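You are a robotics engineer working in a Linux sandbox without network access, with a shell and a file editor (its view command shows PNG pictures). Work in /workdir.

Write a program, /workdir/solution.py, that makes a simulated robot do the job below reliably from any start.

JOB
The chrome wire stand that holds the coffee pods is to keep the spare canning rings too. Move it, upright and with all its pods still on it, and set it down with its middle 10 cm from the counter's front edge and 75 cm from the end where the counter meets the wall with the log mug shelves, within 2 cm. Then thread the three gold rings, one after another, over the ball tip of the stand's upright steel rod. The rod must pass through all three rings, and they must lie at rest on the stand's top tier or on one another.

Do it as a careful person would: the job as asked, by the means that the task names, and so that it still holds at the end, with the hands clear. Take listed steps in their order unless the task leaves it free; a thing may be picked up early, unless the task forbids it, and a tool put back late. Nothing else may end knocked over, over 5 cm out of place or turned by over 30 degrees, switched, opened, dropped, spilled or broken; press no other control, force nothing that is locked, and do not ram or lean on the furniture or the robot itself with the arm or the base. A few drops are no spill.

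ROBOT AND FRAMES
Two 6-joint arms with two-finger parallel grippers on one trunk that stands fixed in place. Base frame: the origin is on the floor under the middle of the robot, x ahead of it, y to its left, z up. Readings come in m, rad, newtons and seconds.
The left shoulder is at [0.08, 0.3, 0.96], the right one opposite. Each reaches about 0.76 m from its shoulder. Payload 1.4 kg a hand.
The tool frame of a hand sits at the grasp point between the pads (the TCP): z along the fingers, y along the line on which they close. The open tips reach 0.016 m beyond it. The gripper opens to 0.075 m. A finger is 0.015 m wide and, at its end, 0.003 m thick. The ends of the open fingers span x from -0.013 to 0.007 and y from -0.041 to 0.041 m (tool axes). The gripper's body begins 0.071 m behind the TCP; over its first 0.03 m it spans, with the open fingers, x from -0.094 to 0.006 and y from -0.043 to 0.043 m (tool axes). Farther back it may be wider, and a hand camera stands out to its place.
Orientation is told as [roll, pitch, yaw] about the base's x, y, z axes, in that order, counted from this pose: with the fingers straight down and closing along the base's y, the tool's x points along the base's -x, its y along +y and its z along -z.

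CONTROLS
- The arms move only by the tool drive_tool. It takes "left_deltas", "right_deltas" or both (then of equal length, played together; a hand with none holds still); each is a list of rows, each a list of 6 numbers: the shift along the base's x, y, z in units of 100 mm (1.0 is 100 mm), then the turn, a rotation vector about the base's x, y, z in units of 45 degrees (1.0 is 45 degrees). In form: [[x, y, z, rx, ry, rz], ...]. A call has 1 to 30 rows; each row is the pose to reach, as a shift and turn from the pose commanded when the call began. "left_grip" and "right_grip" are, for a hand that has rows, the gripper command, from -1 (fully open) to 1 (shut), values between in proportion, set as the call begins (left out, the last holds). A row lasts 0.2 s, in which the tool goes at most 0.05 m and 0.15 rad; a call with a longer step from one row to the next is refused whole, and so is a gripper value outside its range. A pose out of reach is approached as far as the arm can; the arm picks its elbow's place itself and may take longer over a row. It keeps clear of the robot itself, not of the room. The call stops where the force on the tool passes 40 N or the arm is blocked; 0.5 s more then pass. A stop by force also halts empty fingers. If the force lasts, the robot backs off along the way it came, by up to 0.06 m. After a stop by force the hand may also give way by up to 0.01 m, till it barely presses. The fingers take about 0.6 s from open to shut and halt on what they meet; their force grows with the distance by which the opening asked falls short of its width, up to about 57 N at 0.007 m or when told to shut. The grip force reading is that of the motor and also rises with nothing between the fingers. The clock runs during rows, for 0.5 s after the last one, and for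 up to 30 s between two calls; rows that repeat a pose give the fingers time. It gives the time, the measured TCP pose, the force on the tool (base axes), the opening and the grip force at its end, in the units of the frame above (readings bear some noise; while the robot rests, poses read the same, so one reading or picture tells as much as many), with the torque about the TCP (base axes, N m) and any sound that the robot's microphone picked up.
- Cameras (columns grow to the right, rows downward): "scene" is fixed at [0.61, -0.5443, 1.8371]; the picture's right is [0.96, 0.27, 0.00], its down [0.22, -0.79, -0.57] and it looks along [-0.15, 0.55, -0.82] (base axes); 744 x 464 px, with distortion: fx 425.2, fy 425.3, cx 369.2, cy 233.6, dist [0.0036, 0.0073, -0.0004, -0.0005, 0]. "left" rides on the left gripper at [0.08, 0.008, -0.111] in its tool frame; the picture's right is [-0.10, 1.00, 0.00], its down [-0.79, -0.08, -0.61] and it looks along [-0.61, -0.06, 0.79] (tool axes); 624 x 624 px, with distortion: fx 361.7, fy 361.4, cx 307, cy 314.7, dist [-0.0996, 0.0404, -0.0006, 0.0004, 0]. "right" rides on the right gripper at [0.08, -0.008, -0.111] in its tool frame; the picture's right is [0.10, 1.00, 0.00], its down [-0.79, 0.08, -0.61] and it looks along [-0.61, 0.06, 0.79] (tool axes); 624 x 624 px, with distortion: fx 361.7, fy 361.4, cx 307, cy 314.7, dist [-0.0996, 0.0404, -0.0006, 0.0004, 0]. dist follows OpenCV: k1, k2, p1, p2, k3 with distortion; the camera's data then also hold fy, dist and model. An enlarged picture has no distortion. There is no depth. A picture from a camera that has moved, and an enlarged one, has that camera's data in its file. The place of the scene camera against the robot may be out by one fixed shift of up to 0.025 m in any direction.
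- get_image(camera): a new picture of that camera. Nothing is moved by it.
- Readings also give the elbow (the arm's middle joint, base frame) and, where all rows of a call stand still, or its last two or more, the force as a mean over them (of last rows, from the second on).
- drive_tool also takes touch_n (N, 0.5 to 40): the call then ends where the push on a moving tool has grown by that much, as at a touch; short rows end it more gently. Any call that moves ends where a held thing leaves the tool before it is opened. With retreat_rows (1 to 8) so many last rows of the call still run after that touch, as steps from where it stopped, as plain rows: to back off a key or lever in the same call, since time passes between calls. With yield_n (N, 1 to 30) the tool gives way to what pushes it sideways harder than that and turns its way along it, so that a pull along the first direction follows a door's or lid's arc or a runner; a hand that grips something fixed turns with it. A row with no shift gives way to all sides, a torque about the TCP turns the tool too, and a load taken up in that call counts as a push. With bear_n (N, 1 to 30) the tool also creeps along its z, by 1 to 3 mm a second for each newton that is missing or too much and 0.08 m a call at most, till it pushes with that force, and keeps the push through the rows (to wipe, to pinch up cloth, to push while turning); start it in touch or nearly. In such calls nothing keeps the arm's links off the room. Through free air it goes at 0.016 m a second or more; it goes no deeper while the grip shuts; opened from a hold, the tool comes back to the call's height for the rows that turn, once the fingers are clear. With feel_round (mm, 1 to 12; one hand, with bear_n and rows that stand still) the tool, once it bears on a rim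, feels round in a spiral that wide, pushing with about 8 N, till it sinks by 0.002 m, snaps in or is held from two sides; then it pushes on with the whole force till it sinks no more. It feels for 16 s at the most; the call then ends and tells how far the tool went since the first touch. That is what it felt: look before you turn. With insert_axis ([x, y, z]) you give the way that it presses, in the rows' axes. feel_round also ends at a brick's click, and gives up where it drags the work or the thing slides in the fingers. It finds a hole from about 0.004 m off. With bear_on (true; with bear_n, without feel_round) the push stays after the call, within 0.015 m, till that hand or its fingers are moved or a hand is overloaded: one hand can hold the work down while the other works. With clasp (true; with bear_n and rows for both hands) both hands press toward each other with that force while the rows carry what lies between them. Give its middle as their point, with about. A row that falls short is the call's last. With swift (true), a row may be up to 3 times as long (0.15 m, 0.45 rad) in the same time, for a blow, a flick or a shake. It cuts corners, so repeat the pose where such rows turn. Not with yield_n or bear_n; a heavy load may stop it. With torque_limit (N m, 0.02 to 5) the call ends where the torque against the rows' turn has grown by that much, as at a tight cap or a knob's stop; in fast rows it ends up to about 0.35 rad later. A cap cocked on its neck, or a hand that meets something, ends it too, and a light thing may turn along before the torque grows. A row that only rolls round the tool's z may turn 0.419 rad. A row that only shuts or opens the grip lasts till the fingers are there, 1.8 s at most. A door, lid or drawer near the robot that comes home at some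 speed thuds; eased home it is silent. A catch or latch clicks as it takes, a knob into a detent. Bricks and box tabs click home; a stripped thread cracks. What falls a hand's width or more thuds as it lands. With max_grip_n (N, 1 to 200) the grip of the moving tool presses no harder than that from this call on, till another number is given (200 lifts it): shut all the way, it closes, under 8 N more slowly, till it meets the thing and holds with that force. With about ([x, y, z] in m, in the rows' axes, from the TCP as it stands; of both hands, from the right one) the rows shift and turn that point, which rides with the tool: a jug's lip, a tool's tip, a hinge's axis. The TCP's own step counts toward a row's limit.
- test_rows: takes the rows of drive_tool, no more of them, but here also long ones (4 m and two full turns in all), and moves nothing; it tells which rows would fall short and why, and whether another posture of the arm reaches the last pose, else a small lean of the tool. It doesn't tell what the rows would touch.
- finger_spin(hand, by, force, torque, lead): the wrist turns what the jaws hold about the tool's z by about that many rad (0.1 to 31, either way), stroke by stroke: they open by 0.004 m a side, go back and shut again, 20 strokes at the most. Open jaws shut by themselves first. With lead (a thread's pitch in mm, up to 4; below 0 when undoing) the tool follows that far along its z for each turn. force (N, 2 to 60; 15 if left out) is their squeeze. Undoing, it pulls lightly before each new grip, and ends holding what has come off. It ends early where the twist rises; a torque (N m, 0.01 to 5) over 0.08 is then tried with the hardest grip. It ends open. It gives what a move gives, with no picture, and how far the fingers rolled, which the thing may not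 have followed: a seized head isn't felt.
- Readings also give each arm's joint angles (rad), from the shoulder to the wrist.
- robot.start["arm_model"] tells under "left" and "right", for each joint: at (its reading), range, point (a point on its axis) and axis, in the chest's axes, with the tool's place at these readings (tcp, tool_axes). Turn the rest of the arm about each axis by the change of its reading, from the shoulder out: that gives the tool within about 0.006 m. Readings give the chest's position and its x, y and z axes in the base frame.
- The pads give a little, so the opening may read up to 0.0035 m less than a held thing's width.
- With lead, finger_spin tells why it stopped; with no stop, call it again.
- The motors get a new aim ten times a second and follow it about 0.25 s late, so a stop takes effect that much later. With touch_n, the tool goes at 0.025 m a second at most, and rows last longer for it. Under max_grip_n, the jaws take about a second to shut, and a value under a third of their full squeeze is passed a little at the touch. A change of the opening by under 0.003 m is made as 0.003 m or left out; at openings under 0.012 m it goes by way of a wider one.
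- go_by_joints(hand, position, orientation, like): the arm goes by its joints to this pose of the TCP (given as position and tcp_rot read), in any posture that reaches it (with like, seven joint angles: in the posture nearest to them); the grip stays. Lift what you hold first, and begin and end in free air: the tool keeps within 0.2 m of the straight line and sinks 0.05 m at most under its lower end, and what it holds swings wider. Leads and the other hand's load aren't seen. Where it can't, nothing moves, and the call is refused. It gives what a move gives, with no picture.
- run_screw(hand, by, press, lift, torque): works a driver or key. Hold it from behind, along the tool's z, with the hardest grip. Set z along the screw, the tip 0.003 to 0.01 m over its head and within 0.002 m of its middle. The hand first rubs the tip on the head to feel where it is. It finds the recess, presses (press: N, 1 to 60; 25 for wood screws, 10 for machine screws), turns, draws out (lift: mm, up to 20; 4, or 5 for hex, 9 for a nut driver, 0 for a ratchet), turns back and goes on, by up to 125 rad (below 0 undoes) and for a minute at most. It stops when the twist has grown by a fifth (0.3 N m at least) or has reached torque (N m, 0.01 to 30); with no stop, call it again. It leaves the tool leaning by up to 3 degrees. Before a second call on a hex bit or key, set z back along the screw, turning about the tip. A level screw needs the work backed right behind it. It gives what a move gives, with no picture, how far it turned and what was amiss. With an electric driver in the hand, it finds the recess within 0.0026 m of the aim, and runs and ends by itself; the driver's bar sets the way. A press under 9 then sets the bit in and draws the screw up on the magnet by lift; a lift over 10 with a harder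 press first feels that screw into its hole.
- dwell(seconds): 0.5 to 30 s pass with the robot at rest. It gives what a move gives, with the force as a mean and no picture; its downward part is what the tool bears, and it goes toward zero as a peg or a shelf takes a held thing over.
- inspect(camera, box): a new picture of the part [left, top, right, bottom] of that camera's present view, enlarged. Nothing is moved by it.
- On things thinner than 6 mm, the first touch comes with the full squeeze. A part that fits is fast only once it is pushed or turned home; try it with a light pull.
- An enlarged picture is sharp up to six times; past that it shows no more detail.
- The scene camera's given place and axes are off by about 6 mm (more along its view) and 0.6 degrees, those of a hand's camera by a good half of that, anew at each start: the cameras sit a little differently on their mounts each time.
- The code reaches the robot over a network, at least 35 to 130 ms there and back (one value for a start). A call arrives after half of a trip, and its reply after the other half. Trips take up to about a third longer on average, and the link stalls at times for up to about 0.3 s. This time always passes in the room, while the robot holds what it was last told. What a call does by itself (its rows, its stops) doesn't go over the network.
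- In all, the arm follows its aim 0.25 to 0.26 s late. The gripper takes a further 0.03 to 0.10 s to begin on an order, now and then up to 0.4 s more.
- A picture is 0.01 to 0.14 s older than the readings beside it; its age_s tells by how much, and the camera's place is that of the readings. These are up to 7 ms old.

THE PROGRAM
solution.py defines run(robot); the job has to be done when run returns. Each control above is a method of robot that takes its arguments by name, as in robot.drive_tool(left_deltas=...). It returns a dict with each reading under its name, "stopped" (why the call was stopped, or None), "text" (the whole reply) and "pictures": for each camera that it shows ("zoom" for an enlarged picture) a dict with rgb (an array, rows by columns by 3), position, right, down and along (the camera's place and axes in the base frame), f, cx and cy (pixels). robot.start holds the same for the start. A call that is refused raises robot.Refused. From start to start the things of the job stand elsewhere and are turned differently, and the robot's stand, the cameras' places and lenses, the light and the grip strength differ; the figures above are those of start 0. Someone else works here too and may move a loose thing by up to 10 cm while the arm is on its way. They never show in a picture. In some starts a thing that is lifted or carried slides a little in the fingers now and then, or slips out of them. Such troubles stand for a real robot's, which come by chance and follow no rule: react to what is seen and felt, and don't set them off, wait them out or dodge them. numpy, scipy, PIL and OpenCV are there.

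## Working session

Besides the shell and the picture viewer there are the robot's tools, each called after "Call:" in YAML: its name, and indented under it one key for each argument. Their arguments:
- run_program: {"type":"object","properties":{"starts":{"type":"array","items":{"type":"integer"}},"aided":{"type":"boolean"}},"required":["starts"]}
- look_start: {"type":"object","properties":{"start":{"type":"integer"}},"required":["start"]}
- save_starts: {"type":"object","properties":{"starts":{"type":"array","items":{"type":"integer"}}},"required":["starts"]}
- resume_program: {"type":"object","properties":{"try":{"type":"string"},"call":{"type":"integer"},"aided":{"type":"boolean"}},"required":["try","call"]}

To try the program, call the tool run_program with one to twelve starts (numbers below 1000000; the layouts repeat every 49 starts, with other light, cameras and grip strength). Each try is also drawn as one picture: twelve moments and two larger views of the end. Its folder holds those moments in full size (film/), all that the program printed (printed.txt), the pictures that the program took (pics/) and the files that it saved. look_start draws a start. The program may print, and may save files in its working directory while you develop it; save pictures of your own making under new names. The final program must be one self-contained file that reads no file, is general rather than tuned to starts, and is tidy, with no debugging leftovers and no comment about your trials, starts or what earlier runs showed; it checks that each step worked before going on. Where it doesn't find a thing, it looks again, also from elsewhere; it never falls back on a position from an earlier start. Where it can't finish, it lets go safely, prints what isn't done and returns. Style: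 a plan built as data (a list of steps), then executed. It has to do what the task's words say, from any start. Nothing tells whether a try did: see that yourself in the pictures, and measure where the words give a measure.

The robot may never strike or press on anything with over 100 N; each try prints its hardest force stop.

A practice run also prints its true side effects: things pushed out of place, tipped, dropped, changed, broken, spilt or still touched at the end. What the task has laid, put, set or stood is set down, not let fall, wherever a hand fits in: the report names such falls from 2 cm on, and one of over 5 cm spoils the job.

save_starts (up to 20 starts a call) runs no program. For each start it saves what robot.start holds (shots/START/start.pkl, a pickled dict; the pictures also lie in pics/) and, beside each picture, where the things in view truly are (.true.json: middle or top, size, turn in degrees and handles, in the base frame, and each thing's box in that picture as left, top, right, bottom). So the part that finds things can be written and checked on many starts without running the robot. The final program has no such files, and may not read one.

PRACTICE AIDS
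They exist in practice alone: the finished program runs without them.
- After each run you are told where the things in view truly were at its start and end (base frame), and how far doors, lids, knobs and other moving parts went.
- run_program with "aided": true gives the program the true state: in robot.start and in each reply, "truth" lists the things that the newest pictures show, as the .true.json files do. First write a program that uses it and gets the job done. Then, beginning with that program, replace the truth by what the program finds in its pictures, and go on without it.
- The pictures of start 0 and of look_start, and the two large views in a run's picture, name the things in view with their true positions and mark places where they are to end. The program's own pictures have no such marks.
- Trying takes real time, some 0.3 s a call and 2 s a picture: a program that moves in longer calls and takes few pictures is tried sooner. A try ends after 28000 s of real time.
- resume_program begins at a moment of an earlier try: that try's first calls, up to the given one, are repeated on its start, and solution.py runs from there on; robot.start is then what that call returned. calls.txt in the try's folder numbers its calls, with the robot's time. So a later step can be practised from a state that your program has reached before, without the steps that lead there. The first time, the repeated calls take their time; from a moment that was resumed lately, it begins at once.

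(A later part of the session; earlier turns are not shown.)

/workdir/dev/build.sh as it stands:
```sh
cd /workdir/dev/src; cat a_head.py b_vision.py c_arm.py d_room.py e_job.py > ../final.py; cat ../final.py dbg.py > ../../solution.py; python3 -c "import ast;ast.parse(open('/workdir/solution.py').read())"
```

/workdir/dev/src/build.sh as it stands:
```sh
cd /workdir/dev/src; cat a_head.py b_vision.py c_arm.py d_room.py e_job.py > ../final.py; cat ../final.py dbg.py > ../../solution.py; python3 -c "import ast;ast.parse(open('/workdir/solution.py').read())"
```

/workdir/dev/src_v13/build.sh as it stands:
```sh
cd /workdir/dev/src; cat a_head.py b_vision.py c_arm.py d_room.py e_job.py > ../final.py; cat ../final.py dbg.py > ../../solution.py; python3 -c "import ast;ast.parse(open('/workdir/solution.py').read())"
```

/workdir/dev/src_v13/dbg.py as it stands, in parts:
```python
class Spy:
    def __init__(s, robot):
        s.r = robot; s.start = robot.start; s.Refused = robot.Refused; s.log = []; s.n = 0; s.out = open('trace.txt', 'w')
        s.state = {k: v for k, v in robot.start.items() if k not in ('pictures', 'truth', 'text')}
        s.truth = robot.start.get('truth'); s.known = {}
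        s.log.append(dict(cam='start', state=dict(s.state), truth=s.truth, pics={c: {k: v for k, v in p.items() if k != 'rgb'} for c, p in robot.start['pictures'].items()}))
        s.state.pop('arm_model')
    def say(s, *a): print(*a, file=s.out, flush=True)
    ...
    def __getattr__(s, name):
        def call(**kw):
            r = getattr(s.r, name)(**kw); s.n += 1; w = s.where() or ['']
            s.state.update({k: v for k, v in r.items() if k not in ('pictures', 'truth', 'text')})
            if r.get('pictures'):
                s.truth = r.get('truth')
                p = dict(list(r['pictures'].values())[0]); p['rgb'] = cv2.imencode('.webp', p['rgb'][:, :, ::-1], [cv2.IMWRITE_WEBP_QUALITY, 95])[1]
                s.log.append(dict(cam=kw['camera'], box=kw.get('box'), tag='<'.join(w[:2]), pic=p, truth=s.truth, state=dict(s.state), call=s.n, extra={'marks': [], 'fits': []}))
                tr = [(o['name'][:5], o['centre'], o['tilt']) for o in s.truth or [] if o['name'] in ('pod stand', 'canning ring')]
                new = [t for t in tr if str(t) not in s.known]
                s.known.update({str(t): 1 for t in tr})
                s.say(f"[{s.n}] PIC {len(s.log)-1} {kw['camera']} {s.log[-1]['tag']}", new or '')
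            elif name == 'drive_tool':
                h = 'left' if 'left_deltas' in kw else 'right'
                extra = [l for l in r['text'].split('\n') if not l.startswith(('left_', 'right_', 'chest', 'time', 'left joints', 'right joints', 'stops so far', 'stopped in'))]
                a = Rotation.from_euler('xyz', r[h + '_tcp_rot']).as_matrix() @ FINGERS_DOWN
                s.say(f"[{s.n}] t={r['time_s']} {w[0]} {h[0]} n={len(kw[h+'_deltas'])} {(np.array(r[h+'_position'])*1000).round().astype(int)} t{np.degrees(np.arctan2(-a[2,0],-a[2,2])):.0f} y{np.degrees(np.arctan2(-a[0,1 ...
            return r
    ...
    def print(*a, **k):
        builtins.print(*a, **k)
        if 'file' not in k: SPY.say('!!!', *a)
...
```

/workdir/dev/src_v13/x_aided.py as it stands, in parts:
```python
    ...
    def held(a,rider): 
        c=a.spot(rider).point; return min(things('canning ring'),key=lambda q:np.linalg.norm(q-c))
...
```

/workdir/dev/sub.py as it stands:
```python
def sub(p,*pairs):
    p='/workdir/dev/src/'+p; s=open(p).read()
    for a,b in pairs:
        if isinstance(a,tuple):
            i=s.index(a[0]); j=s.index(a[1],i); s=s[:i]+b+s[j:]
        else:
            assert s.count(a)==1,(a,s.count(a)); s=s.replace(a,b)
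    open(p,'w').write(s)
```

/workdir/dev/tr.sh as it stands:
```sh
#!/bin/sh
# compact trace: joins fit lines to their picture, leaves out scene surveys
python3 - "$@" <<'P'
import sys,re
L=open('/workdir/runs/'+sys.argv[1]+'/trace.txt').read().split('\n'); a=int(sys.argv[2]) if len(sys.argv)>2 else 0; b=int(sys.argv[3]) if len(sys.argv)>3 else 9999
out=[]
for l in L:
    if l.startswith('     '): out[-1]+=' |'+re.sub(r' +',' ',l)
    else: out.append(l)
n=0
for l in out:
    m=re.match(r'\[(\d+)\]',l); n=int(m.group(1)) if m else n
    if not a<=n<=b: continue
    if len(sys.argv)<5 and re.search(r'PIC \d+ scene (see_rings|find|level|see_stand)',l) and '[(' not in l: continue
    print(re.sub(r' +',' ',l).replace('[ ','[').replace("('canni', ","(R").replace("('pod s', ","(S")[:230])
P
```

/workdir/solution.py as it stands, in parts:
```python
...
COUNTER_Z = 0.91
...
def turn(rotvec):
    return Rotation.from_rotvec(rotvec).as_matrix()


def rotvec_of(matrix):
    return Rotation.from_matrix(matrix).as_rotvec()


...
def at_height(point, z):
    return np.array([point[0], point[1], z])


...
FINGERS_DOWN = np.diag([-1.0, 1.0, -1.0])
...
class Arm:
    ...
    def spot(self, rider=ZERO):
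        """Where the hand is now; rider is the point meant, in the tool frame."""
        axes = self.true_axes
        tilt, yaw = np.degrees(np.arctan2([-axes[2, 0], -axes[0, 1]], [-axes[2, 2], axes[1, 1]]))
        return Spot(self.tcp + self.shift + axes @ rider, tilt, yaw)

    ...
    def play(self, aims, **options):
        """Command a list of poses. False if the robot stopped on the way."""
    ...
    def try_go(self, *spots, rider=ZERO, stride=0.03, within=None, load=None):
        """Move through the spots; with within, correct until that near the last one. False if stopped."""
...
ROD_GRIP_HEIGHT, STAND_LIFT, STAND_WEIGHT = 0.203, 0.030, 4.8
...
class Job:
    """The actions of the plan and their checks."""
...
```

Call:
run_program:
  starts: [9,27,33,22,3,10]
  aided: true

```text
start 9: the program ran to its end; ended at 313 s after 203 calls; force stops 0; side effects: none; picture: runs/016_start9/film.png
truly, at the start (base frame, m): pod stand middle [0.651, 0.379, 1.035], turned -96.0 degrees; canning ring middle [0.544, 0.115, 0.917], turned -99.0 degrees; canning ring middle [0.623, -0.021, 0.917], turned -178.0 degrees; canning ring middle [0.551, -0.362, 0.917], turned -48.0 degrees; coffee pod middle [0.617, 0.35, 0.94], turned -96.0 degrees; coffee pod middle [0.622, 0.413, 0.94], turned -96.0 degrees; coffee pod middle [0.68, 0.345, 0.94], turned -96.0 degrees; coffee pod middle [0.685, 0.408, 0.94], turned -96.0 degrees; coffee cabinet right drawer middle [0.717, -0.274, 0.742], slid to 0.0 (shut 0.0, open 0.384); coffee cabinet left drawer middle [0.717, 0.242, 0.742], slid to 0.0 (shut 0.0, open 0.384)
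truly, at the end (base frame, m): pod stand middle [0.6, -0.196, 1.035], turned -159.0 degrees; canning ring middle [0.6, -0.195, 1.116], turned -124.0 degrees; canning ring middle [0.601, -0.195, 1.086], turned 171.0 degrees; canning ring middle [0.6, -0.194, 1.101], turned -34.0 degrees; coffee pod middle [0.559, -0.178, 0.94], turned -158.0 degrees; coffee pod middle [0.584, -0.236, 0.94], turned -158.0 degrees; red door curtain middle [0.055, 0.472, 1.195], turned to 0.0 degrees (shut 0.0, open 80.0); coffee pod middle [0.616, -0.154, 0.94], turned -159.0 degrees; coffee pod middle [0.643, -0.214, 0.94], turned -159.0 degrees; back door middle [0.035, 0.631, 0.861], turned to 0.0 degrees (shut 0.0, open 100.0)
truly, parts that move: coffee cabinet right drawer slides from 0 (shut) to 384 (open) mm: 0 at the start, 0 to 0 on the way, 0 at the end; coffee cabinet left drawer slides from 0 (shut) to 384 (open) mm: 0 at the start, 0 to 0 on the way, 0 at the end; red door curtain turns from 0 (shut) to 80 (open) degrees: 0 at the start, 0 to 0 on the way, 0 at the end; back door turns from 0 (shut) to 100 (open) degrees: 0 at the start, 0 to 0 on the way, 0 at the end; ceiling light switch turns from -25 (shut) to 25 (open) degrees: -25 at the start, -25 to -25 on the way, -25 at the end; coffee maker lid turns from 0 (shut) to 75 (open) degrees: 54.9 at the start, 54.9 to 54.9 on the way, 54.9 at the end; pendant light switch turns from -25 (shut) to 25 (open) degrees: 25 at the start, 25 to 25 on the way, 25 at the end; pod coffee maker large cup button slides from 0 (shut) to 3 (open) mm: -0 at the start, -0 to -0 on the way, -0 at the end
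Done: the stand is at its new place with the three rings on its rod.

start 27: the program ran to its end; ended at 326 s after 217 calls; force stops 0; side effects: none; picture: runs/016_start27/film.png
truly, at the start (base frame, m): pod stand middle [0.641, 0.4, 1.035], turned -1.0 degrees; canning ring middle [0.578, 0.189, 0.917], turned 145.0 degrees; canning ring middle [0.598, -0.008, 0.917], turned -130.0 degrees; canning ring middle [0.629, -0.334, 0.917], turned -75.0 degrees; coffee pod middle [0.609, 0.368, 0.94], turned -1.0 degrees; coffee pod middle [0.609, 0.432, 0.94], turned -1.0 degrees; coffee pod middle [0.673, 0.368, 0.94], turned -1.0 degrees; coffee pod middle [0.673, 0.432, 0.94], turned -1.0 degrees; coffee cabinet right drawer middle [0.717, -0.274, 0.742], slid to 0.0 (shut 0.0, open 0.384); coffee cabinet left drawer middle [0.717, 0.242, 0.742], slid to 0.0 (shut 0.0, open 0.384)
truly, at the end (base frame, m): pod stand middle [0.599, -0.197, 1.035], turned -62.0 degrees; canning ring middle [0.599, -0.199, 1.116], turned 93.0 degrees; canning ring middle [0.599, -0.198, 1.101], turned -158.0 degrees; canning ring middle [0.597, -0.197, 1.086], turned -57.0 degrees; coffee pod middle [0.556, -0.185, 0.94], turned -62.0 degrees; coffee pod middle [0.586, -0.24, 0.94], turned -62.0 degrees; red door curtain middle [0.055, 0.472, 1.195], turned to 0.0 degrees (shut 0.0, open 80.0); coffee pod middle [0.612, -0.155, 0.94], turned -62.0 degrees; coffee pod middle [0.642, -0.211, 0.94], turned -63.0 degrees; back door middle [0.035, 0.631, 0.861], turned to 0.0 degrees (shut 0.0, open 100.0)
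truly, parts that move: coffee cabinet right drawer slides from 0 (shut) to 384 (open) mm: 0 at the start, 0 to 0 on the way, 0 at the end; coffee cabinet left drawer slides from 0 (shut) to 384 (open) mm: 0 at the start, 0 to 0 on the way, 0 at the end; red door curtain turns from 0 (shut) to 80 (open) degrees: 0 at the start, 0 to 0 on the way, 0 at the end; back door turns from 0 (shut) to 100 (open) degrees: 0 at the start, 0 to 0 on the way, 0 at the end; ceiling light switch turns from -25 (shut) to 25 (open) degrees: -25 at the start, -25 to -25 on the way, -25 at the end; coffee maker lid turns from 0 (shut) to 75 (open) degrees: 54.9 at the start, 54.9 to 54.9 on the way, 54.9 at the end; pendant light switch turns from -25 (shut) to 25 (open) degrees: 25 at the start, 25 to 25 on the way, 25 at the end; pod coffee maker large cup button slides from 0 (shut) to 3 (open) mm: -0 at the start, -0 to -0 on the way, -0 at the end
Done: the stand is at its new place with the three rings on its rod.

start 33: the program ran to its end; ended at 454 s after 300 calls; force stops 0; side effects: none; picture: runs/016_start33/film.png
truly, at the start (base frame, m): pod stand middle [0.656, 0.319, 1.035], turned -180.0 degrees; canning ring middle [0.594, 0.1, 0.917], turned -151.0 degrees; canning ring middle [0.601, -0.018, 0.917], turned -48.0 degrees; canning ring middle [0.699, -0.402, 0.917], turned 166.0 degrees; coffee pod middle [0.625, 0.287, 0.94], turned -180.0 degrees; coffee pod middle [0.624, 0.35, 0.94], turned -180.0 degrees; coffee pod middle [0.688, 0.288, 0.94], turned -180.0 degrees; coffee pod middle [0.687, 0.351, 0.94], turned -180.0 degrees; coffee cabinet right drawer middle [0.717, -0.274, 0.742], slid to 0.0 (shut 0.0, open 0.384); coffee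 cabinet left drawer middle [0.717, 0.242, 0.742], slid to 0.0 (shut 0.0, open 0.384)
truly, at the end (base frame, m): pod stand middle [0.602, -0.201, 1.035], turned 124.0 degrees; canning ring middle [0.6, -0.201, 1.116], turned 172.0 degrees; canning ring middle [0.602, -0.201, 1.086], turned -69.0 degrees; canning ring middle [0.602, -0.201, 1.101], turned -179.0 degrees; coffee pod middle [0.532, -0.192, 0.94], turned 123.0 degrees; coffee pod middle [0.57, -0.243, 0.94], turned 122.0 degrees; coffee pod middle [0.594, -0.158, 0.94], turned 122.0 degrees; red door curtain middle [0.055, 0.472, 1.195], turned to 0.0 degrees (shut 0.0, open 80.0); coffee pod middle [0.63, -0.211, 0.94], turned 121.0 degrees; back door middle [0.035, 0.631, 0.861], turned to 0.0 degrees (shut 0.0, open 100.0)
truly, parts that move: coffee cabinet right drawer slides from 0 (shut) to 384 (open) mm: 0 at the start, 0 to 0 on the way, 0 at the end; coffee cabinet left drawer slides from 0 (shut) to 384 (open) mm: 0 at the start, 0 to 0 on the way, 0 at the end; red door curtain turns from 0 (shut) to 80 (open) degrees: 0 at the start, 0 to 0 on the way, 0 at the end; back door turns from 0 (shut) to 100 (open) degrees: 0 at the start, 0 to 0 on the way, 0 at the end; coffee maker lid turns from 0 (shut) to 75 (open) degrees: 54.9 at the start, 54.9 to 54.9 on the way, 54.9 at the end; pendant light switch turns from -25 (shut) to 25 (open) degrees: 25 at the start, 25 to 25 on the way, 25 at the end; ceiling light switch turns from -25 (shut) to 25 (open) degrees: -25 at the start, -25 to -25 on the way, -25 at the end; pod coffee maker large cup button slides from 0 (shut) to 3 (open) mm: -0 at the start, -0 to -0 on the way, -0 at the end
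set the stand down at its new place: the right arm was stopped on its way
set the stand down at its new place: the right arm was stopped on its way
set the stand down at its new place: the right arm was stopped on its way
set the stand down at its new place: the right arm was stopped on its way
thread ring 2: the ring has been moved
Done: the stand is at its new place with the three rings on its rod.

start 22: the program ran to its end; ended at 451 s after 280 calls; force stops 0; side effects: none; picture: runs/016_start22/film.png
truly, at the start (base frame, m): pod stand middle [0.682, 0.411, 1.035], turned -2.0 degrees; canning ring middle [0.582, 0.122, 0.917], turned -62.0 degrees; canning ring middle [0.613, 0.011, 0.917], turned 86.0 degrees; canning ring middle [0.536, -0.417, 0.917], turned -173.0 degrees; coffee pod middle [0.649, 0.38, 0.94], turned -2.0 degrees; coffee pod middle [0.651, 0.444, 0.94], turned -2.0 degrees; coffee pod middle [0.713, 0.378, 0.94], turned -2.0 degrees; coffee cabinet left drawer middle [0.717, 0.292, 0.742], slid to 0.0 (shut 0.0, open 0.384); coffee pod middle [0.715, 0.442, 0.94], turned -2.0 degrees; coffee cabinet right drawer middle [0.717, -0.224, 0.742], slid to 0.0 (shut 0.0, open 0.384)
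truly, at the end (base frame, m): pod stand middle [0.602, -0.147, 1.035], turned -57.0 degrees; canning ring middle [0.598, 0.11, 0.917], turned -77.0 degrees; canning ring middle [0.602, -0.147, 1.086], turned 74.0 degrees; canning ring middle [0.536, -0.417, 0.917], turned -173.0 degrees; coffee pod middle [0.558, -0.137, 0.94], turned -56.0 degrees; coffee pod middle [0.592, -0.188, 0.94], turned -57.0 degrees; red door curtain middle [0.055, 0.522, 1.195], turned to 0.0 degrees (shut 0.0, open 80.0); coffee pod middle [0.61, -0.101, 0.94], turned -57.0 degrees; coffee pod middle [0.644, -0.154, 0.94], turned -56.0 degrees; back door middle [0.035, 0.681, 0.861], turned to 0.0 degrees (shut 0.0, open 100.0)
truly, parts that move: coffee cabinet left drawer slides from 0 (shut) to 384 (open) mm: 0 at the start, 0 to 0 on the way, 0 at the end; coffee cabinet right drawer slides from 0 (shut) to 384 (open) mm: 0 at the start, 0 to 0 on the way, 0 at the end; red door curtain turns from 0 (shut) to 80 (open) degrees: 0 at the start, 0 to 0 on the way, 0 at the end; back door turns from 0 (shut) to 100 (open) degrees: 0 at the start, 0 to 0 on the way, 0 at the end; coffee maker lid turns from 0 (shut) to 75 (open) degrees: 54.9 at the start, 54.9 to 54.9 on the way, 54.9 at the end; pod coffee maker large cup button slides from 0 (shut) to 3 (open) mm: -0 at the start, -0 to -0 on the way, -0 at the end; pendant light switch turns from -25 (shut) to 25 (open) degrees: 25 at the start, 25 to 25 on the way, 25 at the end; ceiling light switch turns from -25 (shut) to 25 (open) degrees: -25 at the start, -25 to -25 on the way, -25 at the end
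set the stand down at its new place: the left arm was stopped on its way
thread ring 2: the ring is not to be seen in the hand
thread ring 2: the ring is not to be seen in the hand
thread ring 2: the ring is not to be seen in the hand
thread ring 2: the ring is not to be seen in the hand
thread ring 2: the ring is not to be seen in the hand
thread ring 2: the ring is not to be seen in the hand
thread ring 2: the ring is not to be seen in the hand
Not done: thread ring 2; thread ring 3

start 3: the program ran to its end; ended at 402 s after 235 calls; force stops 0; side effects: none; picture: runs/016_start3/film.png
truly, at the start (base frame, m): pod stand middle [0.69, 0.477, 1.035], turned 83.0 degrees; canning ring middle [0.614, 0.258, 0.917], turned 111.0 degrees; canning ring middle [0.646, 0.029, 0.917], turned 154.0 degrees; canning ring middle [0.693, -0.302, 0.917], turned 165.0 degrees; coffee pod middle [0.655, 0.449, 0.94], turned 83.0 degrees; coffee pod middle [0.662, 0.512, 0.94], turned 83.0 degrees; coffee cabinet left drawer middle [0.717, 0.292, 0.742], slid to 0.0 (shut 0.0, open 0.384); coffee pod middle [0.718, 0.442, 0.94], turned 83.0 degrees; coffee cabinet right drawer middle [0.717, -0.224, 0.742], slid to 0.0 (shut 0.0, open 0.384); coffee pod middle [0.725, 0.505, 0.94], turned 83.0 degrees; back door lever middle [0.348, 0.681, 0.98], turned to -0.0 degrees (shut 0.0, open 45.0)
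truly, at the end (base frame, m): pod stand middle [0.599, -0.148, 1.035], turned 16.0 degrees; canning ring middle [0.614, 0.258, 0.917], turned 111.0 degrees; canning ring middle [0.646, 0.029, 0.917], turned 154.0 degrees; canning ring middle [0.599, -0.148, 1.086], turned 175.0 degrees; coffee pod middle [0.578, -0.191, 0.94], turned 14.0 degrees; coffee pod middle [0.559, -0.127, 0.94], turned 17.0 degrees; back door lever middle [0.348, 0.681, 0.98], turned to -0.0 degrees (shut 0.0, open 45.0); red door curtain middle [0.055, 0.522, 1.195], turned to 0.0 degrees (shut 0.0, open 80.0); coffee pod middle [0.641, -0.171, 0.94], turned 16.0 degrees; coffee pod middle [0.617, -0.108, 0.94], turned 16.0 degrees; back door middle [0.035, 0.681, 0.861], turned to 0.0 degrees (shut 0.0, open 100.0)
truly, parts that move: coffee cabinet left drawer slides from 0 (shut) to 384 (open) mm: 0 at the start, 0 to 0 on the way, 0 at the end; coffee cabinet right drawer slides from 0 (shut) to 384 (open) mm: 0 at the start, 0 to 0 on the way, 0 at the end; back door lever turns from 0 (shut) to 45 (open) degrees: -0 at the start, -0 to -0 on the way, -0 at the end; red door curtain turns from 0 (shut) to 80 (open) degrees: 0 at the start, 0 to 0 on the way, 0 at the end; back door turns from 0 (shut) to 100 (open) degrees: 0 at the start, 0 to 0 on the way, 0 at the end; coffee maker lid turns from 0 (shut) to 75 (open) degrees: 54.9 at the start, 54.9 to 54.9 on the way, 54.9 at the end; ceiling light switch turns from -25 (shut) to 25 (open) degrees: -25 at the start, -25 to -25 on the way, -25 at the end; pod coffee maker small cup button slides from 0 (shut) to 3 (open) mm: -0 at the start, -0 to -0 on the way, -0 at the end
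thread ring 1: the right hand does not see the thing where it was
thread ring 1: the right hand does not see the thing where it was
thread ring 2: the right hand does not see the thing where it was
thread ring 2: the right hand does not see the thing where it was
thread ring 2: the right hand does not see the thing where it was
thread ring 2: the right hand does not see the thing where it was
thread ring 2: the right hand does not see the thing where it was
thread ring 2: the right hand does not see the thing where it was
thread ring 2: the right hand does not see the thing where it was
Not done: thread ring 2; thread ring 3

start 10: the program ran to its end; ended at 269 s after 190 calls; force stops 0; side effects: none; picture: runs/016_start10/film.png
truly, at the start (base frame, m): pod stand middle [0.547, 0.443, 1.035], turned -93.0 degrees; canning ring middle [0.493, 0.16, 0.917], turned -119.0 degrees; canning ring middle [0.482, -0.051, 0.917], turned 93.0 degrees; canning ring middle [0.664, -0.344, 0.917], turned -52.0 degrees; coffee pod middle [0.514, 0.413, 0.94], turned -93.0 degrees; coffee pod middle [0.577, 0.41, 0.94], turned -93.0 degrees; coffee pod middle [0.517, 0.476, 0.94], turned -93.0 degrees; coffee pod middle [0.58, 0.473, 0.94], turned -93.0 degrees; coffee cabinet right drawer middle [0.667, -0.274, 0.742], slid to 0.0 (shut 0.0, open 0.384); coffee cabinet left drawer middle [0.667, 0.242, 0.742], slid to 0.0 (shut 0.0, open 0.384); creamer canister middle [0.715, 0.03, 1.035], turned -25.0 degrees
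truly, at the end (base frame, m): pod stand middle [0.544, -0.199, 1.035], turned 173.0 degrees; canning ring middle [0.546, -0.198, 1.116], turned 175.0 degrees; canning ring middle [0.55, -0.198, 1.086], turned 61.0 degrees; canning ring middle [0.55, -0.199, 1.101], turned -17.0 degrees; coffee pod middle [0.508, -0.227, 0.94], turned 173.0 degrees; coffee pod middle [0.516, -0.164, 0.94], turned 173.0 degrees; coffee pod middle [0.569, -0.234, 0.94], turned 171.0 degrees; coffee pod middle [0.579, -0.171, 0.94], turned 173.0 degrees; red door curtain middle [0.005, 0.472, 1.195], turned to 0.0 degrees (shut 0.0, open 80.0); back door middle [-0.015, 0.631, 0.861], turned to 0.0 degrees (shut 0.0, open 100.0)
truly, parts that move: coffee cabinet right drawer slides from 0 (shut) to 384 (open) mm: 0 at the start, 0 to 0 on the way, 0 at the end; coffee cabinet left drawer slides from 0 (shut) to 384 (open) mm: 0 at the start, 0 to 0 on the way, 0 at the end; red door curtain turns from 0 (shut) to 80 (open) degrees: 0 at the start, 0 to 0 on the way, 0 at the end; back door turns from 0 (shut) to 100 (open) degrees: 0 at the start, 0 to 0 on the way, 0 at the end; back door lever turns from 0 (shut) to 45 (open) degrees: -0 at the start, -0 to -0 on the way, -0 at the end; ceiling light switch turns from -25 (shut) to 25 (open) degrees: -25 at the start, -25 to -25 on the way, -25 at the end; coffee maker lid turns from 0 (shut) to 75 (open) degrees: 54.9 at the start, 54.9 to 54.9 on the way, 54.9 at the end; pendant light switch turns from -25 (shut) to 25 (open) degrees: 25 at the start, 25 to 25 on the way, 25 at the end
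thread ring 3: the ring is not to be seen in the hand
Done: the stand is at its new place with the three rings on its rod.
```

```bash
cd /workdir; grep -n '!!!' runs/016_start33/trace.txt | head; dev/tr.sh 016_start33 56 112
```

```text
105:!!! set the stand down at its new place: the right arm was stopped on its way
140:!!! set the stand down at its new place: the right arm was stopped on its way
171:!!! set the stand down at its new place: the right arm was stopped on its way
202:!!! set the stand down at its new place: the right arm was stopped on its way
335:!!! thread ring 2: the ring has been moved
465:!!! Done: the stand is at its new place with the three rings on its rod.
[59] t=82.0 take_stand r n=3 [261 -300 930] t15 y-0 g75.0 F[0 1 0] 
[60] t=85.1 take_stand r n=12 [414 -232 1111] t45 y26 g75.0 F[-2 0 -1] 
[61] PIC 36 right sight<take_stand | stand 0.61 [597 -142 934] d[4 7 24] lean[-2.6 -3.3] err[1 2 23]
[62] t=88.5 take_stand r n=10 [480 -201 1120] t88 y27 g75.0 F[0 0 4] 
[63] PIC 37 right sight<take_stand | stand 0.59 [579 -160 914] d[-9 -8 4] lean[-0.2 1.9] err[-11 -5 4]
[64] t=90.7 take_stand r n=3 [524 -178 1128] t88 y27 g75.0 F[-4 0 -1] 
[65] PIC 38 right sight<take_stand | stand 0.56 [580 -154 910] d[1 0 0] lean[0.1 -0.4] err[-10 -4 0]
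[66] t=93.4 take_stand r n=6 [580 -152 1128] t88 y27 g75.0 F[-5 -2 -3] 
[67] PIC 39 right sight<take_stand | stand 0.50 [581 -156 910] d[1 -1 0] lean[-0.2 -0.3] err[-9 -6 0]
[68] t=95.8 take_stand r n=3 [581 -152 1126] t88 y27 g7.0 F[-4 -1 0] 
[69] t=98.2 carry_stand r n=6 [580 -154 1131] t82 y26 g7.0 F[0 0 -1] STOP stopped in row 6 (right hand): the arm was blocked; the commanded pose is now the measured one 
!!! set the stand down at its new place: the right arm was stopped on its way
[70] t=99.9 lower_stand r n=3 [581 -150 1128] t83 y26 g6.7 F[-1 0 -1] STOP stopped in row 3 (right hand): the arm was blocked; the commanded pose is now the measured one 
[71] t=101.9 lower_stand r n=7 [580 -150 1127] t84 y26 g6.7 F[4 0 1] 
[72] t=103.6 release_stand r n=3 [582 -150 1131] t85 y26 g75.0 F[3 1 0] 
[73] t=108.9 withdraw r n=23 [263 -299 964] t22 y1 g75.0 F[3 0 3] 
[75] PIC 40 scene see_stand<find [(S[0.585, -0.152, 1.035], 0)] | stand 0.62 [588 -150 910] d[20 10 0] lean[0.1 0. ] err[3 3 0] | PODS 4
[80] t=114.1 take_stand r n=3 [263 -298 964] t22 y1 g75.0 F[0 0 0] 
[81] t=116.9 take_stand r n=11 [410 -233 1128] t49 y27 g75.0 F[-2 0 -2] 
[82] PIC 45 right sight<take_stand | stand 0.61 [584 -151 906] d[-4 -2 -4] lean[-0. -0.7] err[-1 -1 -4]
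[83] t=120.3 take_stand r n=9 [476 -203 1122] t89 y28 g75.0 F[0 -2 3] 
[84] PIC 46 right sight<take_stand | stand 0.59 [573 -160 913] d[-11 -6 3] lean[0.1 1.3] err[-11 -5 3]
[85] t=122.5 take_stand r n=3 [518 -180 1128] t88 y28 g75.0 F[-1 0 -1] 
[86] PIC 47 right sight<take_stand | stand 0.58 [575 -156 910] d[1 0 0] lean[-0. -0.5] err[-11 -5 0]
[87] t=125.3 take_stand r n=6 [573 -154 1127] t88 y28 g75.0 F[-4 -1 -2] 
[88] PIC 48 right sight<take_stand | stand 0.46 [575 -156 910] d[1 1 0] lean[-0. -0.5] err[-10 -5 0]
[89] t=127.3 take_stand r n=2 [575 -156 1129] t89 y28 g75.0 F[-2 -1 1] 
[90] PIC 49 right sight<take_stand | stand 0.48 [575 -161 910] d[-1 -2 0] lean[0.3 0.1] err[-10 -8 0]
[91] t=129.7 take_stand r n=3 [575 -156 1129] t89 y28 g7.3 F[-3 0 -1] 
[92] t=131.5 carry_stand r n=6 [575 -156 1157] t88 y28 g7.3 F[-2 -1 -9] 
[93] t=133.1 carry_stand r n=2 [572 -156 1135] t84 y28 g7.0 F[0 -1 -2] STOP stopped in row 2 (right hand): the arm was blocked; the commanded pose is now the measured one 
!!! set the stand down at its new place: the right arm was stopped on its way
[94] t=134.8 lower_stand r n=3 [573 -152 1133] t84 y28 g6.7 F[0 0 -2] STOP stopped in row 3 (right hand): the arm was blocked; the commanded pose is now the measured one 
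[95] t=137.4 lower_stand r n=10 [573 -152 1131] t86 y28 g6.7 F[4 0 0] 
[96] t=139.1 release_stand r n=3 [574 -153 1139] t87 y27 g75.0 F[2 0 0] 
[97] t=144.5 withdraw r n=23 [263 -300 967] t23 y1 g75.0 F[1 1 2] 
[99] PIC 50 scene see_stand<find [(S[0.577, -0.153, 1.035], 0)] | stand 0.62 [579 -151 911] d[12 9 1] lean[0.2 0. ] err[2 2 1] | PODS 4
[104] t=149.6 take_stand r n=3 [263 -300 967] t23 y1 g75.0 F[-2 0 -1] 
[105] t=152.4 take_stand r n=11 [400 -235 1128] t49 y27 g75.0 F[-3 -1 -4] 
[106] PIC 55 right sight<take_stand | stand 0.59 [577 -154 907] d[-2 -3 -3] lean[-0.5 -0.4] err[-1 -2 -3]
[107] t=155.8 take_stand r n=9 [468 -205 1121] t89 y28 g75.0 F[0 1 2] 
[108] PIC 56 right sight<take_stand | stand 0.60 [564 -162 913] d[-11 -6 3] lean[0.3 1.4] err[-12 -6 3]
[109] t=157.9 take_stand r n=3 [511 -180 1130] t88 y28 g75.0 F[-3 -1 -2] 
[110] PIC 57 right sight<take_stand | stand 0.57 [566 -156 910] d[1 1 0] lean[0. -0.6] err[-11 -4 0]
[111] t=160.5 take_stand r n=6 [566 -155 1127] t88 y28 g75.0 F[-4 -1 -1] 
[112] PIC 58 right sight<take_stand | stand 0.46 [568 -158 911] d[1 0 1] lean[-0.2 -0.5] err[-10 -6 1]
```

```bash
cd /workdir/dev; cat > e3.py <<'E'
from sub import sub
sub('dbg.py',
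("""            elif name == 'drive_tool':
""","""            elif name == 'go_by_joints':
                s.cmd[kw['hand']] = (np.array(kw['position']), Rotation.from_euler('xyz', kw['orientation']).as_matrix() @ FINGERS_DOWN)
                if r['stopped']: s.say(f"[{s.n}] anchor STOP", r['stopped'])
            elif name == 'drive_tool':
"""),
("""                s.say(f"[{s.n}] t={r['time_s']}""","""                row = np.array(kw[h + '_deltas'][-1]); c = s.cmd.get(h, (np.array(r[h + '_position']), a)); c = (c[0] + 0.1 * row[:3], turn(row[3:] * np.pi / 4) @ c[1])
                miss = f"m{np.linalg.norm(c[0] - r[h + '_position']) * 1000:.0f}/{np.degrees(np.linalg.norm(rotvec_of(c[1] @ a.T))):.0f}"
                s.cmd[h] = (np.array(r[h + '_position']), a) if r['stopped'] else c
                s.say(f"[{s.n}] t={r['time_s']}"""),
("""F{np.round(r[h+'_contact_force']).astype(int)}", ('STOP ' + r['stopped'])""","""F{np.round(r[h+'_contact_force']).astype(int)} {miss}", ('STOP ' + r['stopped'][11:70])"""),
("s.known = {}","s.known = {}; s.cmd = {}"))
E
python3 e3.py; sh build.sh; cat >> ../solution.py <<'E'

_carry = Job.carry_stand
def carry(self, grasp, spots):
    arm = grasp.arm; foot = self.held[arm][1].place
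    def rows(tag, steps):
        SPY.say('--', tag); a = arm.aim
        return arm.play([(a[0] + np.array(d) / 1000, a[1]) for d in steps])
    def lift():
        SPY.say('-- lift'); now = arm.spot(foot); play = arm.play; arm.load = 0
        arm.play = lambda aims, **k: play(aims[:-1], **k)
        arm.try_go(now._replace(point=at_height(now.point, COUNTER_Z + 0.05)), rider=foot, stride=0.008, load=STAND_WEIGHT); del arm.play
    lift()
    for tag, steps in (('hold1', [[0,0,0]]), ('hold3', [[0,0,0]]*3), ('up2', [[0,0,2]]), ('down2', [[0,0,-2]]), ('side2', [[0,2,0]]), ('side 2,4,6', [[0,-2,0],[0,-4,0],[0,-6,0]]), ('side10 hold', [[0,10,0]]*3),
                       ('up 5,10', [[0,0,5],[0,0,10]]), ('down 5,10', [[0,0,-5],[0,0,-10]]), ('up 10 hold', [[0,0,10]]*3), ('down 10 hold', [[0,0,-10]]*3), ('back 10 hold', [[-10,0,0]]*3), ('fwd 10 hold', [[10,0,0]]*3)):
        if not rows(tag, steps): lift()
    if arm.side == 'right': raise SystemExit
    return _carry(self, grasp, spots)
Job.carry_stand = carry
_r2 = run
def run(robot):
    try: _r2(robot)
    except SystemExit: pass
E
```

```text
(no output)
```

Call:
run_program:
  starts: [33]
  aided: true

```text
start 33: the program ran to its end; ended at 131 s after 95 calls; force stops 0; side effects: pod stand is still touched; picture: runs/017_start33/film.png
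truly, at the start (base frame, m): pod stand middle [0.656, 0.319, 1.035], turned -180.0 degrees; canning ring middle [0.594, 0.1, 0.917], turned -151.0 degrees; canning ring middle [0.601, -0.018, 0.917], turned -48.0 degrees; canning ring middle [0.699, -0.402, 0.917], turned 166.0 degrees; coffee pod middle [0.625, 0.287, 0.94], turned -180.0 degrees; coffee pod middle [0.624, 0.35, 0.94], turned -180.0 degrees; coffee pod middle [0.688, 0.288, 0.94], turned -180.0 degrees; coffee pod middle [0.687, 0.351, 0.94], turned -180.0 degrees; coffee cabinet right drawer middle [0.717, -0.274, 0.742], slid to 0.0 (shut 0.0, open 0.384); coffee cabinet left drawer middle [0.717, 0.242, 0.742], slid to 0.0 (shut 0.0, open 0.384)
truly, at the end (base frame, m): pod stand middle [0.581, -0.155, 1.043], turned 124.0 degrees; canning ring middle [0.594, 0.1, 0.917], turned -151.0 degrees; canning ring middle [0.601, -0.018, 0.917], turned -48.0 degrees; canning ring middle [0.699, -0.402, 0.917], turned 166.0 degrees; coffee pod middle [0.579, -0.113, 0.946], turned 124.0 degrees; coffee pod middle [0.563, -0.201, 0.95], turned 124.0 degrees; coffee pod middle [0.616, -0.164, 0.943], turned 124.0 degrees; coffee pod middle [0.527, -0.149, 0.953], turned 124.0 degrees; creamer canister middle [0.765, 0.03, 1.035], turned -25.0 degrees; red door curtain middle [0.055, 0.472, 1.195], turned to 0.0 degrees (shut 0.0, open 80.0); back door middle [0.035, 0.631, 0.861], turned to 0.0 degrees (shut 0.0, open 100.0); coffee cabinet right drawer middle [0.717, -0.274, 0.742], slid to 0.0 (shut 0.0, open 0.384)
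truly, parts that move: coffee cabinet right drawer slides from 0 (shut) to 384 (open) mm: 0 at the start, 0 to 0 on the way, 0 at the end; coffee cabinet left drawer slides from 0 (shut) to 384 (open) mm: 0 at the start, 0 to 0 on the way, 0 at the end; red door curtain turns from 0 (shut) to 80 (open) degrees: 0 at the start, 0 to 0 on the way, 0 at the end; back door turns from 0 (shut) to 100 (open) degrees: 0 at the start, 0 to 0 on the way, 0 at the end; coffee maker lid turns from 0 (shut) to 75 (open) degrees: 54.9 at the start, 54.9 to 54.9 on the way, 54.9 at the end; pendant light switch turns from -25 (shut) to 25 (open) degrees: 25 at the start, 25 to 25 on the way, 25 at the end; ceiling light switch turns from -25 (shut) to 25 (open) degrees: -25 at the start, -25 to -25 on the way, -25 at the end; pod coffee maker large cup button slides from 0 (shut) to 3 (open) mm: -0 at the start, -0 to -0 on the way, -0 at the end
```

```bash
cd /workdir; dev/tr.sh 017_start33 30 95 | grep -v -E 'PIC|take_stand' | sed 's/carry_stand//; s/ g[0-9.]*//' | awk '/^--/{printf "%s: ",$0;next}{print}' | cut -c1-150
```

```text
-- lift: [37] t=47.5 carry l n=7 [661 319 1151] t87 y11 F[-7 0 -11] m78/12 
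-- hold1: [38] t=48.4 carry l n=1 [661 320 1151] t87 y11 F[0 0 -8] m77/12 
-- hold3: [39] t=49.6 carry l n=3 [661 320 1151] t87 y12 F[-1 0 -9] m77/12 
-- up2: [40] t=50.4 carry l n=1 [661 320 1152] t87 y11 F[-1 0 -9] m78/12 
-- down2: [41] t=51.3 carry l n=1 [661 319 1152] t87 y11 F[-1 -1 -7] m76/12 
-- side2: [42] t=52.1 carry l n=1 [661 321 1153] t87 y11 F[0 0 -6] m76/12 
-- side 2,4,6: [43] t=53.4 carry l n=3 [661 317 1153] t88 y11 F[1 0 -7] m76/12 
-- side10 hold: [44] t=54.6 carry l n=3 [660 323 1154] t88 y11 F[4 -1 -4] m75/12 
-- up 5,10: [45] t=55.6 carry l n=2 [660 323 1164] t88 y11 F[-2 0 -8] m75/11 
-- down 5,10: [46] t=56.6 carry l n=2 [660 323 1158] t88 y11 F[8 0 -1] m71/12 
-- up 10 hold: [47] t=57.9 carry l n=3 [660 324 1161] t87 y12 F[-3 -1 -9] m77/12 
-- down 10 hold: [48] t=59.1 carry l n=3 [660 324 1158] t88 y12 F[6 0 -2] m71/12 
-- back 10 hold: [49] t=60.3 carry l n=3 [651 324 1155] t87 y11 F[7 -2 -2] m73/12 
-- fwd 10 hold: [50] t=61.6 carry l n=3 [654 324 1164] t88 y11 F[-6 0 -7] m64/11 
[51] t=63.0  l n=4 [653 323 1142] t88 y11 F[1 0 -3] m58/10 
[53] t=66.7  l n=11 [590 213 1137] t86 y-4 F[5 -1 -3] m65/11 
[55] t=72.2  l n=20 [587 -52 1141] t86 y-29 F[-4 4 -8] m61/10 
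[57] t=75.9  l n=11 [593 -147 1142] t86 y-36 F[-6 7 -8] m66/10 
[59] t=78.4 lower_stand l n=5 [596 -147 1118] t86 y-35 F[9 -8 -1] m76/11 
[60] t=80.3 lower_stand l n=6 [596 -147 1114] t87 y-35 F[5 -6 3] m3/1 
[62] t=83.6 release_stand l n=3 [595 -148 1114] t87 y-35 F[0 -1 0] m3/1 
[63] t=90.1 withdraw l n=29 [261 301 926] t14 y1 F[1 -1 2] m5/0 
-- lift: [82] t=116.7 carry r n=7 [582 -158 1136] t81 y26 F[0 0 -2] m104/18 STOP row 7 (right hand): the arm was blocked; the commanded pose 
-- hold1: [83] t=117.5 carry r n=1 [582 -158 1136] t81 y26 F[0 0 -2] m0/0 
-- hold3: [84] t=118.7 carry r n=3 [582 -158 1136] t81 y26 F[0 0 -2] m0/0 
-- up2: [85] t=119.6 carry r n=1 [582 -159 1136] t81 y26 F[0 -1 -4] m2/0 
-- down2: [86] t=120.4 carry r n=1 [582 -159 1136] t81 y26 F[0 0 -2] m1/0 
-- side2: [87] t=121.2 carry r n=1 [582 -158 1136] t81 y26 F[-1 -1 -1] m1/0 
-- side 2,4,6: [88] t=122.5 carry r n=3 [583 -161 1136] t81 y27 F[1 1 -2] m1/0 
-- side10 hold: [89] t=123.7 carry r n=3 [582 -156 1136] t81 y26 F[-4 -2 -4] m4/0 
-- up 5,10: [90] t=124.8 carry r n=2 [583 -155 1137] t80 y26 F[-11 -3 -10] m10/1 
-- down 5,10: [91] t=125.8 carry r n=2 [584 -155 1136] t81 y26 F[2 -1 0] m4/0 
-- up 10 hold: [92] t=127.0 carry r n=3 [584 -155 1137] t81 y26 F[-4 -1 -7] m10/0 
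-- down 10 hold: [93] t=128.3 carry r n=3 [584 -155 1136] t81 y26 F[3 0 -1] m3/0 
-- back 10 hold: [94] t=129.5 carry r n=3 [579 -155 1136] t82 y26 F[7 -1 -1] m7/1 
-- fwd 10 hold: [95] t=130.7 carry r n=3 [581 -155 1136] t82 y26 F[-5 -2 -6] m3/1 
END calls 95 pics 40 cpu 32
```

```bash
cd /workdir; dev/tr.sh 017_start33 79 82 | cut -c1-120; cat > solution.py <<'E'
import numpy as np
from scipy.spatial.transform import Rotation as Ro
def run(robot):
    np.set_printoptions(precision=3, suppress=True, linewidth=200)
    s = robot.start; p0 = np.array(s['right_position']); R0 = Ro.from_euler('xyz', s['right_tcp_rot']); q0 = np.array(s['right_joint angles'])
    ax = np.array([np.sin(.45), -np.cos(.45), 0]); cp, cr = p0.copy(), R0
    def go(rows, tag, **k):
        nonlocal cp, cr
        r = robot.drive_tool(right_deltas=[list(np.r_[0, 0, dz / 100, ax * da / 45]) for dz, da in rows], **k)
        cp = cp + [0, 0, rows[-1][0] / 1000]; cr = Ro.from_rotvec(ax * np.radians(rows[-1][1])) * cr
        p = np.array(r['right_position']); R = Ro.from_euler('xyz', r['right_tcp_rot'])
        print(tag, 't', r['time_s'], 'rise', ((p - p0) * 1000).round()[2], 'pitch', np.degrees((R * R0.inv()).as_rotvec() @ ax).round(1), 'miss', np.linalg.norm(cp - p).round(4), np.degrees((cr * R.inv()).magnitude()).round(1), 'F', r['right_contact_force'], r['stopped'] and r['stopped'][:60])
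        if r['stopped']: cp, cr = p, R
        return not r['stopped']
    go([(15, 2.5), (30, 5), (45, 7.5), (55, 9)], 'pre')
    for i in range(14):
        if not go([(5, 0.55 if i < 7 else 0)], f'step{i}'): break
E
```

```text
[79] t=111.0 take_stand r n=6 [583 -156 1128] t88 y27 g75.0 F[-4 -2 -1] m3/1 
[80] PIC 39 right sight<take_stand | stand 0.49 [584 -160 910] d[1 -1 0] lean[-0.2 -0.2] err[-10 -7 0]
[81] t=114.0 take_stand r n=3 [583 -156 1127] t88 y27 g7.3 F[-4 -2 1] m3/1 
-- lift
[82] t=116.7 carry r n=7 [582 -158 1136] t81 y26 g7.3 F[0 0 -2] m104/18 STOP row 7 (right hand): the arm was blocked; th
-- hold1
```

Call:
resume_program:
  try: "017_start33"
  call: 81
  aided: true

```text
start 33: the program ran to its end; ended at 127 s after 15 calls; force stops 0; side effects: pod stand is still touched; picture: runs/018_start33/film.png
truly, at the start (base frame, m): pod stand middle [0.656, 0.319, 1.035], turned -180.0 degrees; canning ring middle [0.594, 0.1, 0.917], turned -151.0 degrees; canning ring middle [0.601, -0.018, 0.917], turned -48.0 degrees; canning ring middle [0.699, -0.402, 0.917], turned 166.0 degrees; coffee pod middle [0.625, 0.287, 0.94], turned -180.0 degrees; coffee pod middle [0.624, 0.35, 0.94], turned -180.0 degrees; coffee pod middle [0.688, 0.288, 0.94], turned -180.0 degrees; coffee pod middle [0.687, 0.351, 0.94], turned -180.0 degrees; coffee cabinet right drawer middle [0.717, -0.274, 0.742], slid to 0.0 (shut 0.0, open 0.384); coffee cabinet left drawer middle [0.717, 0.242, 0.742], slid to 0.0 (shut 0.0, open 0.384)
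truly, at the end (base frame, m): pod stand middle [0.601, -0.147, 1.097], turned 124.0 degrees; canning ring middle [0.594, 0.1, 0.917], turned -151.0 degrees; canning ring middle [0.601, -0.018, 0.917], turned -48.0 degrees; canning ring middle [0.699, -0.402, 0.917], turned 166.0 degrees; coffee pod middle [0.611, -0.098, 1.004], turned 124.0 degrees; coffee pod middle [0.594, -0.186, 0.999], turned 124.0 degrees; coffee pod middle [0.648, -0.148, 1.002], turned 124.0 degrees; coffee pod middle [0.559, -0.134, 1.001], turned 124.0 degrees; creamer canister middle [0.765, 0.03, 1.035], turned -25.0 degrees; red door curtain middle [0.055, 0.472, 1.195], turned to 0.0 degrees (shut 0.0, open 80.0); back door middle [0.035, 0.631, 0.861], turned to 0.0 degrees (shut 0.0, open 100.0)
truly, parts that move: coffee cabinet right drawer slides from 0 (shut) to 384 (open) mm: 0 at the start, 0 to 0 on the way, 0 at the end; coffee cabinet left drawer slides from 0 (shut) to 384 (open) mm: 0 at the start, 0 to 0 on the way, 0 at the end; red door curtain turns from 0 (shut) to 80 (open) degrees: 0 at the start, 0 to 0 on the way, 0 at the end; back door turns from 0 (shut) to 100 (open) degrees: 0 at the start, 0 to 0 on the way, 0 at the end; coffee maker lid turns from 0 (shut) to 75 (open) degrees: 54.9 at the start, 54.9 to 54.9 on the way, 54.9 at the end; pod coffee maker large cup button slides from 0 (shut) to 3 (open) mm: -0 at the start, -0 to -0 on the way, -0 at the end
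pre t 115.4 rise 4.0 pitch 0.6 miss 0.0505 8.5 F [-7.3, -0.6, -6.3] None
step0 t 116.3 rise 6.0 pitch 0.3 miss 0.0543 9.5 F [-5.4, -1.0, -8.5] None
step1 t 117.1 rise 7.0 pitch 0.2 miss 0.0584 10.1 F [-6.1, -1.0, -8.4] None
step2 t 117.9 rise 9.0 pitch 0.4 miss 0.0609 10.4 F [-3.4, -1.1, -7.0] None
step3 t 118.8 rise 13.0 pitch 0.9 miss 0.062 10.6 F [-4.8, -0.1, -8.2] None
step4 t 119.6 rise 19.0 pitch 1.4 miss 0.0611 10.6 F [-2.1, -1.0, -7.9] None
step5 t 120.4 rise 22.0 pitch 1.8 miss 0.0626 10.8 F [-8.9, -2.7, -10.0] None
step6 t 121.3 rise 25.0 pitch 2.0 miss 0.0648 11.1 F [-5.5, -2.1, -8.1] None
step7 t 122.1 rise 34.0 pitch 2.7 miss 0.0615 10.4 F [-3.0, -1.0, -7.3] None
step8 t 122.9 rise 37.0 pitch 2.5 miss 0.0628 10.6 F [-4.2, -2.1, -7.8] None
step9 t 123.8 rise 42.0 pitch 2.5 miss 0.0631 10.6 F [-5.8, -1.4, -8.7] None
step10 t 124.6 rise 48.0 pitch 2.6 miss 0.0626 10.6 F [-6.0, -1.3, -9.6] None
step11 t 125.4 rise 51.0 pitch 2.5 miss 0.0641 10.6 F [-5.1, -1.8, -8.4] None
step12 t 126.3 rise 57.0 pitch 2.6 miss 0.0628 10.6 F [-4.1, -0.5, -10.3] None
step13 t 127.1 rise 65.0 pitch 2.8 miss 0.0603 10.3 F [-4.4, -0.7, -7.4] None
```

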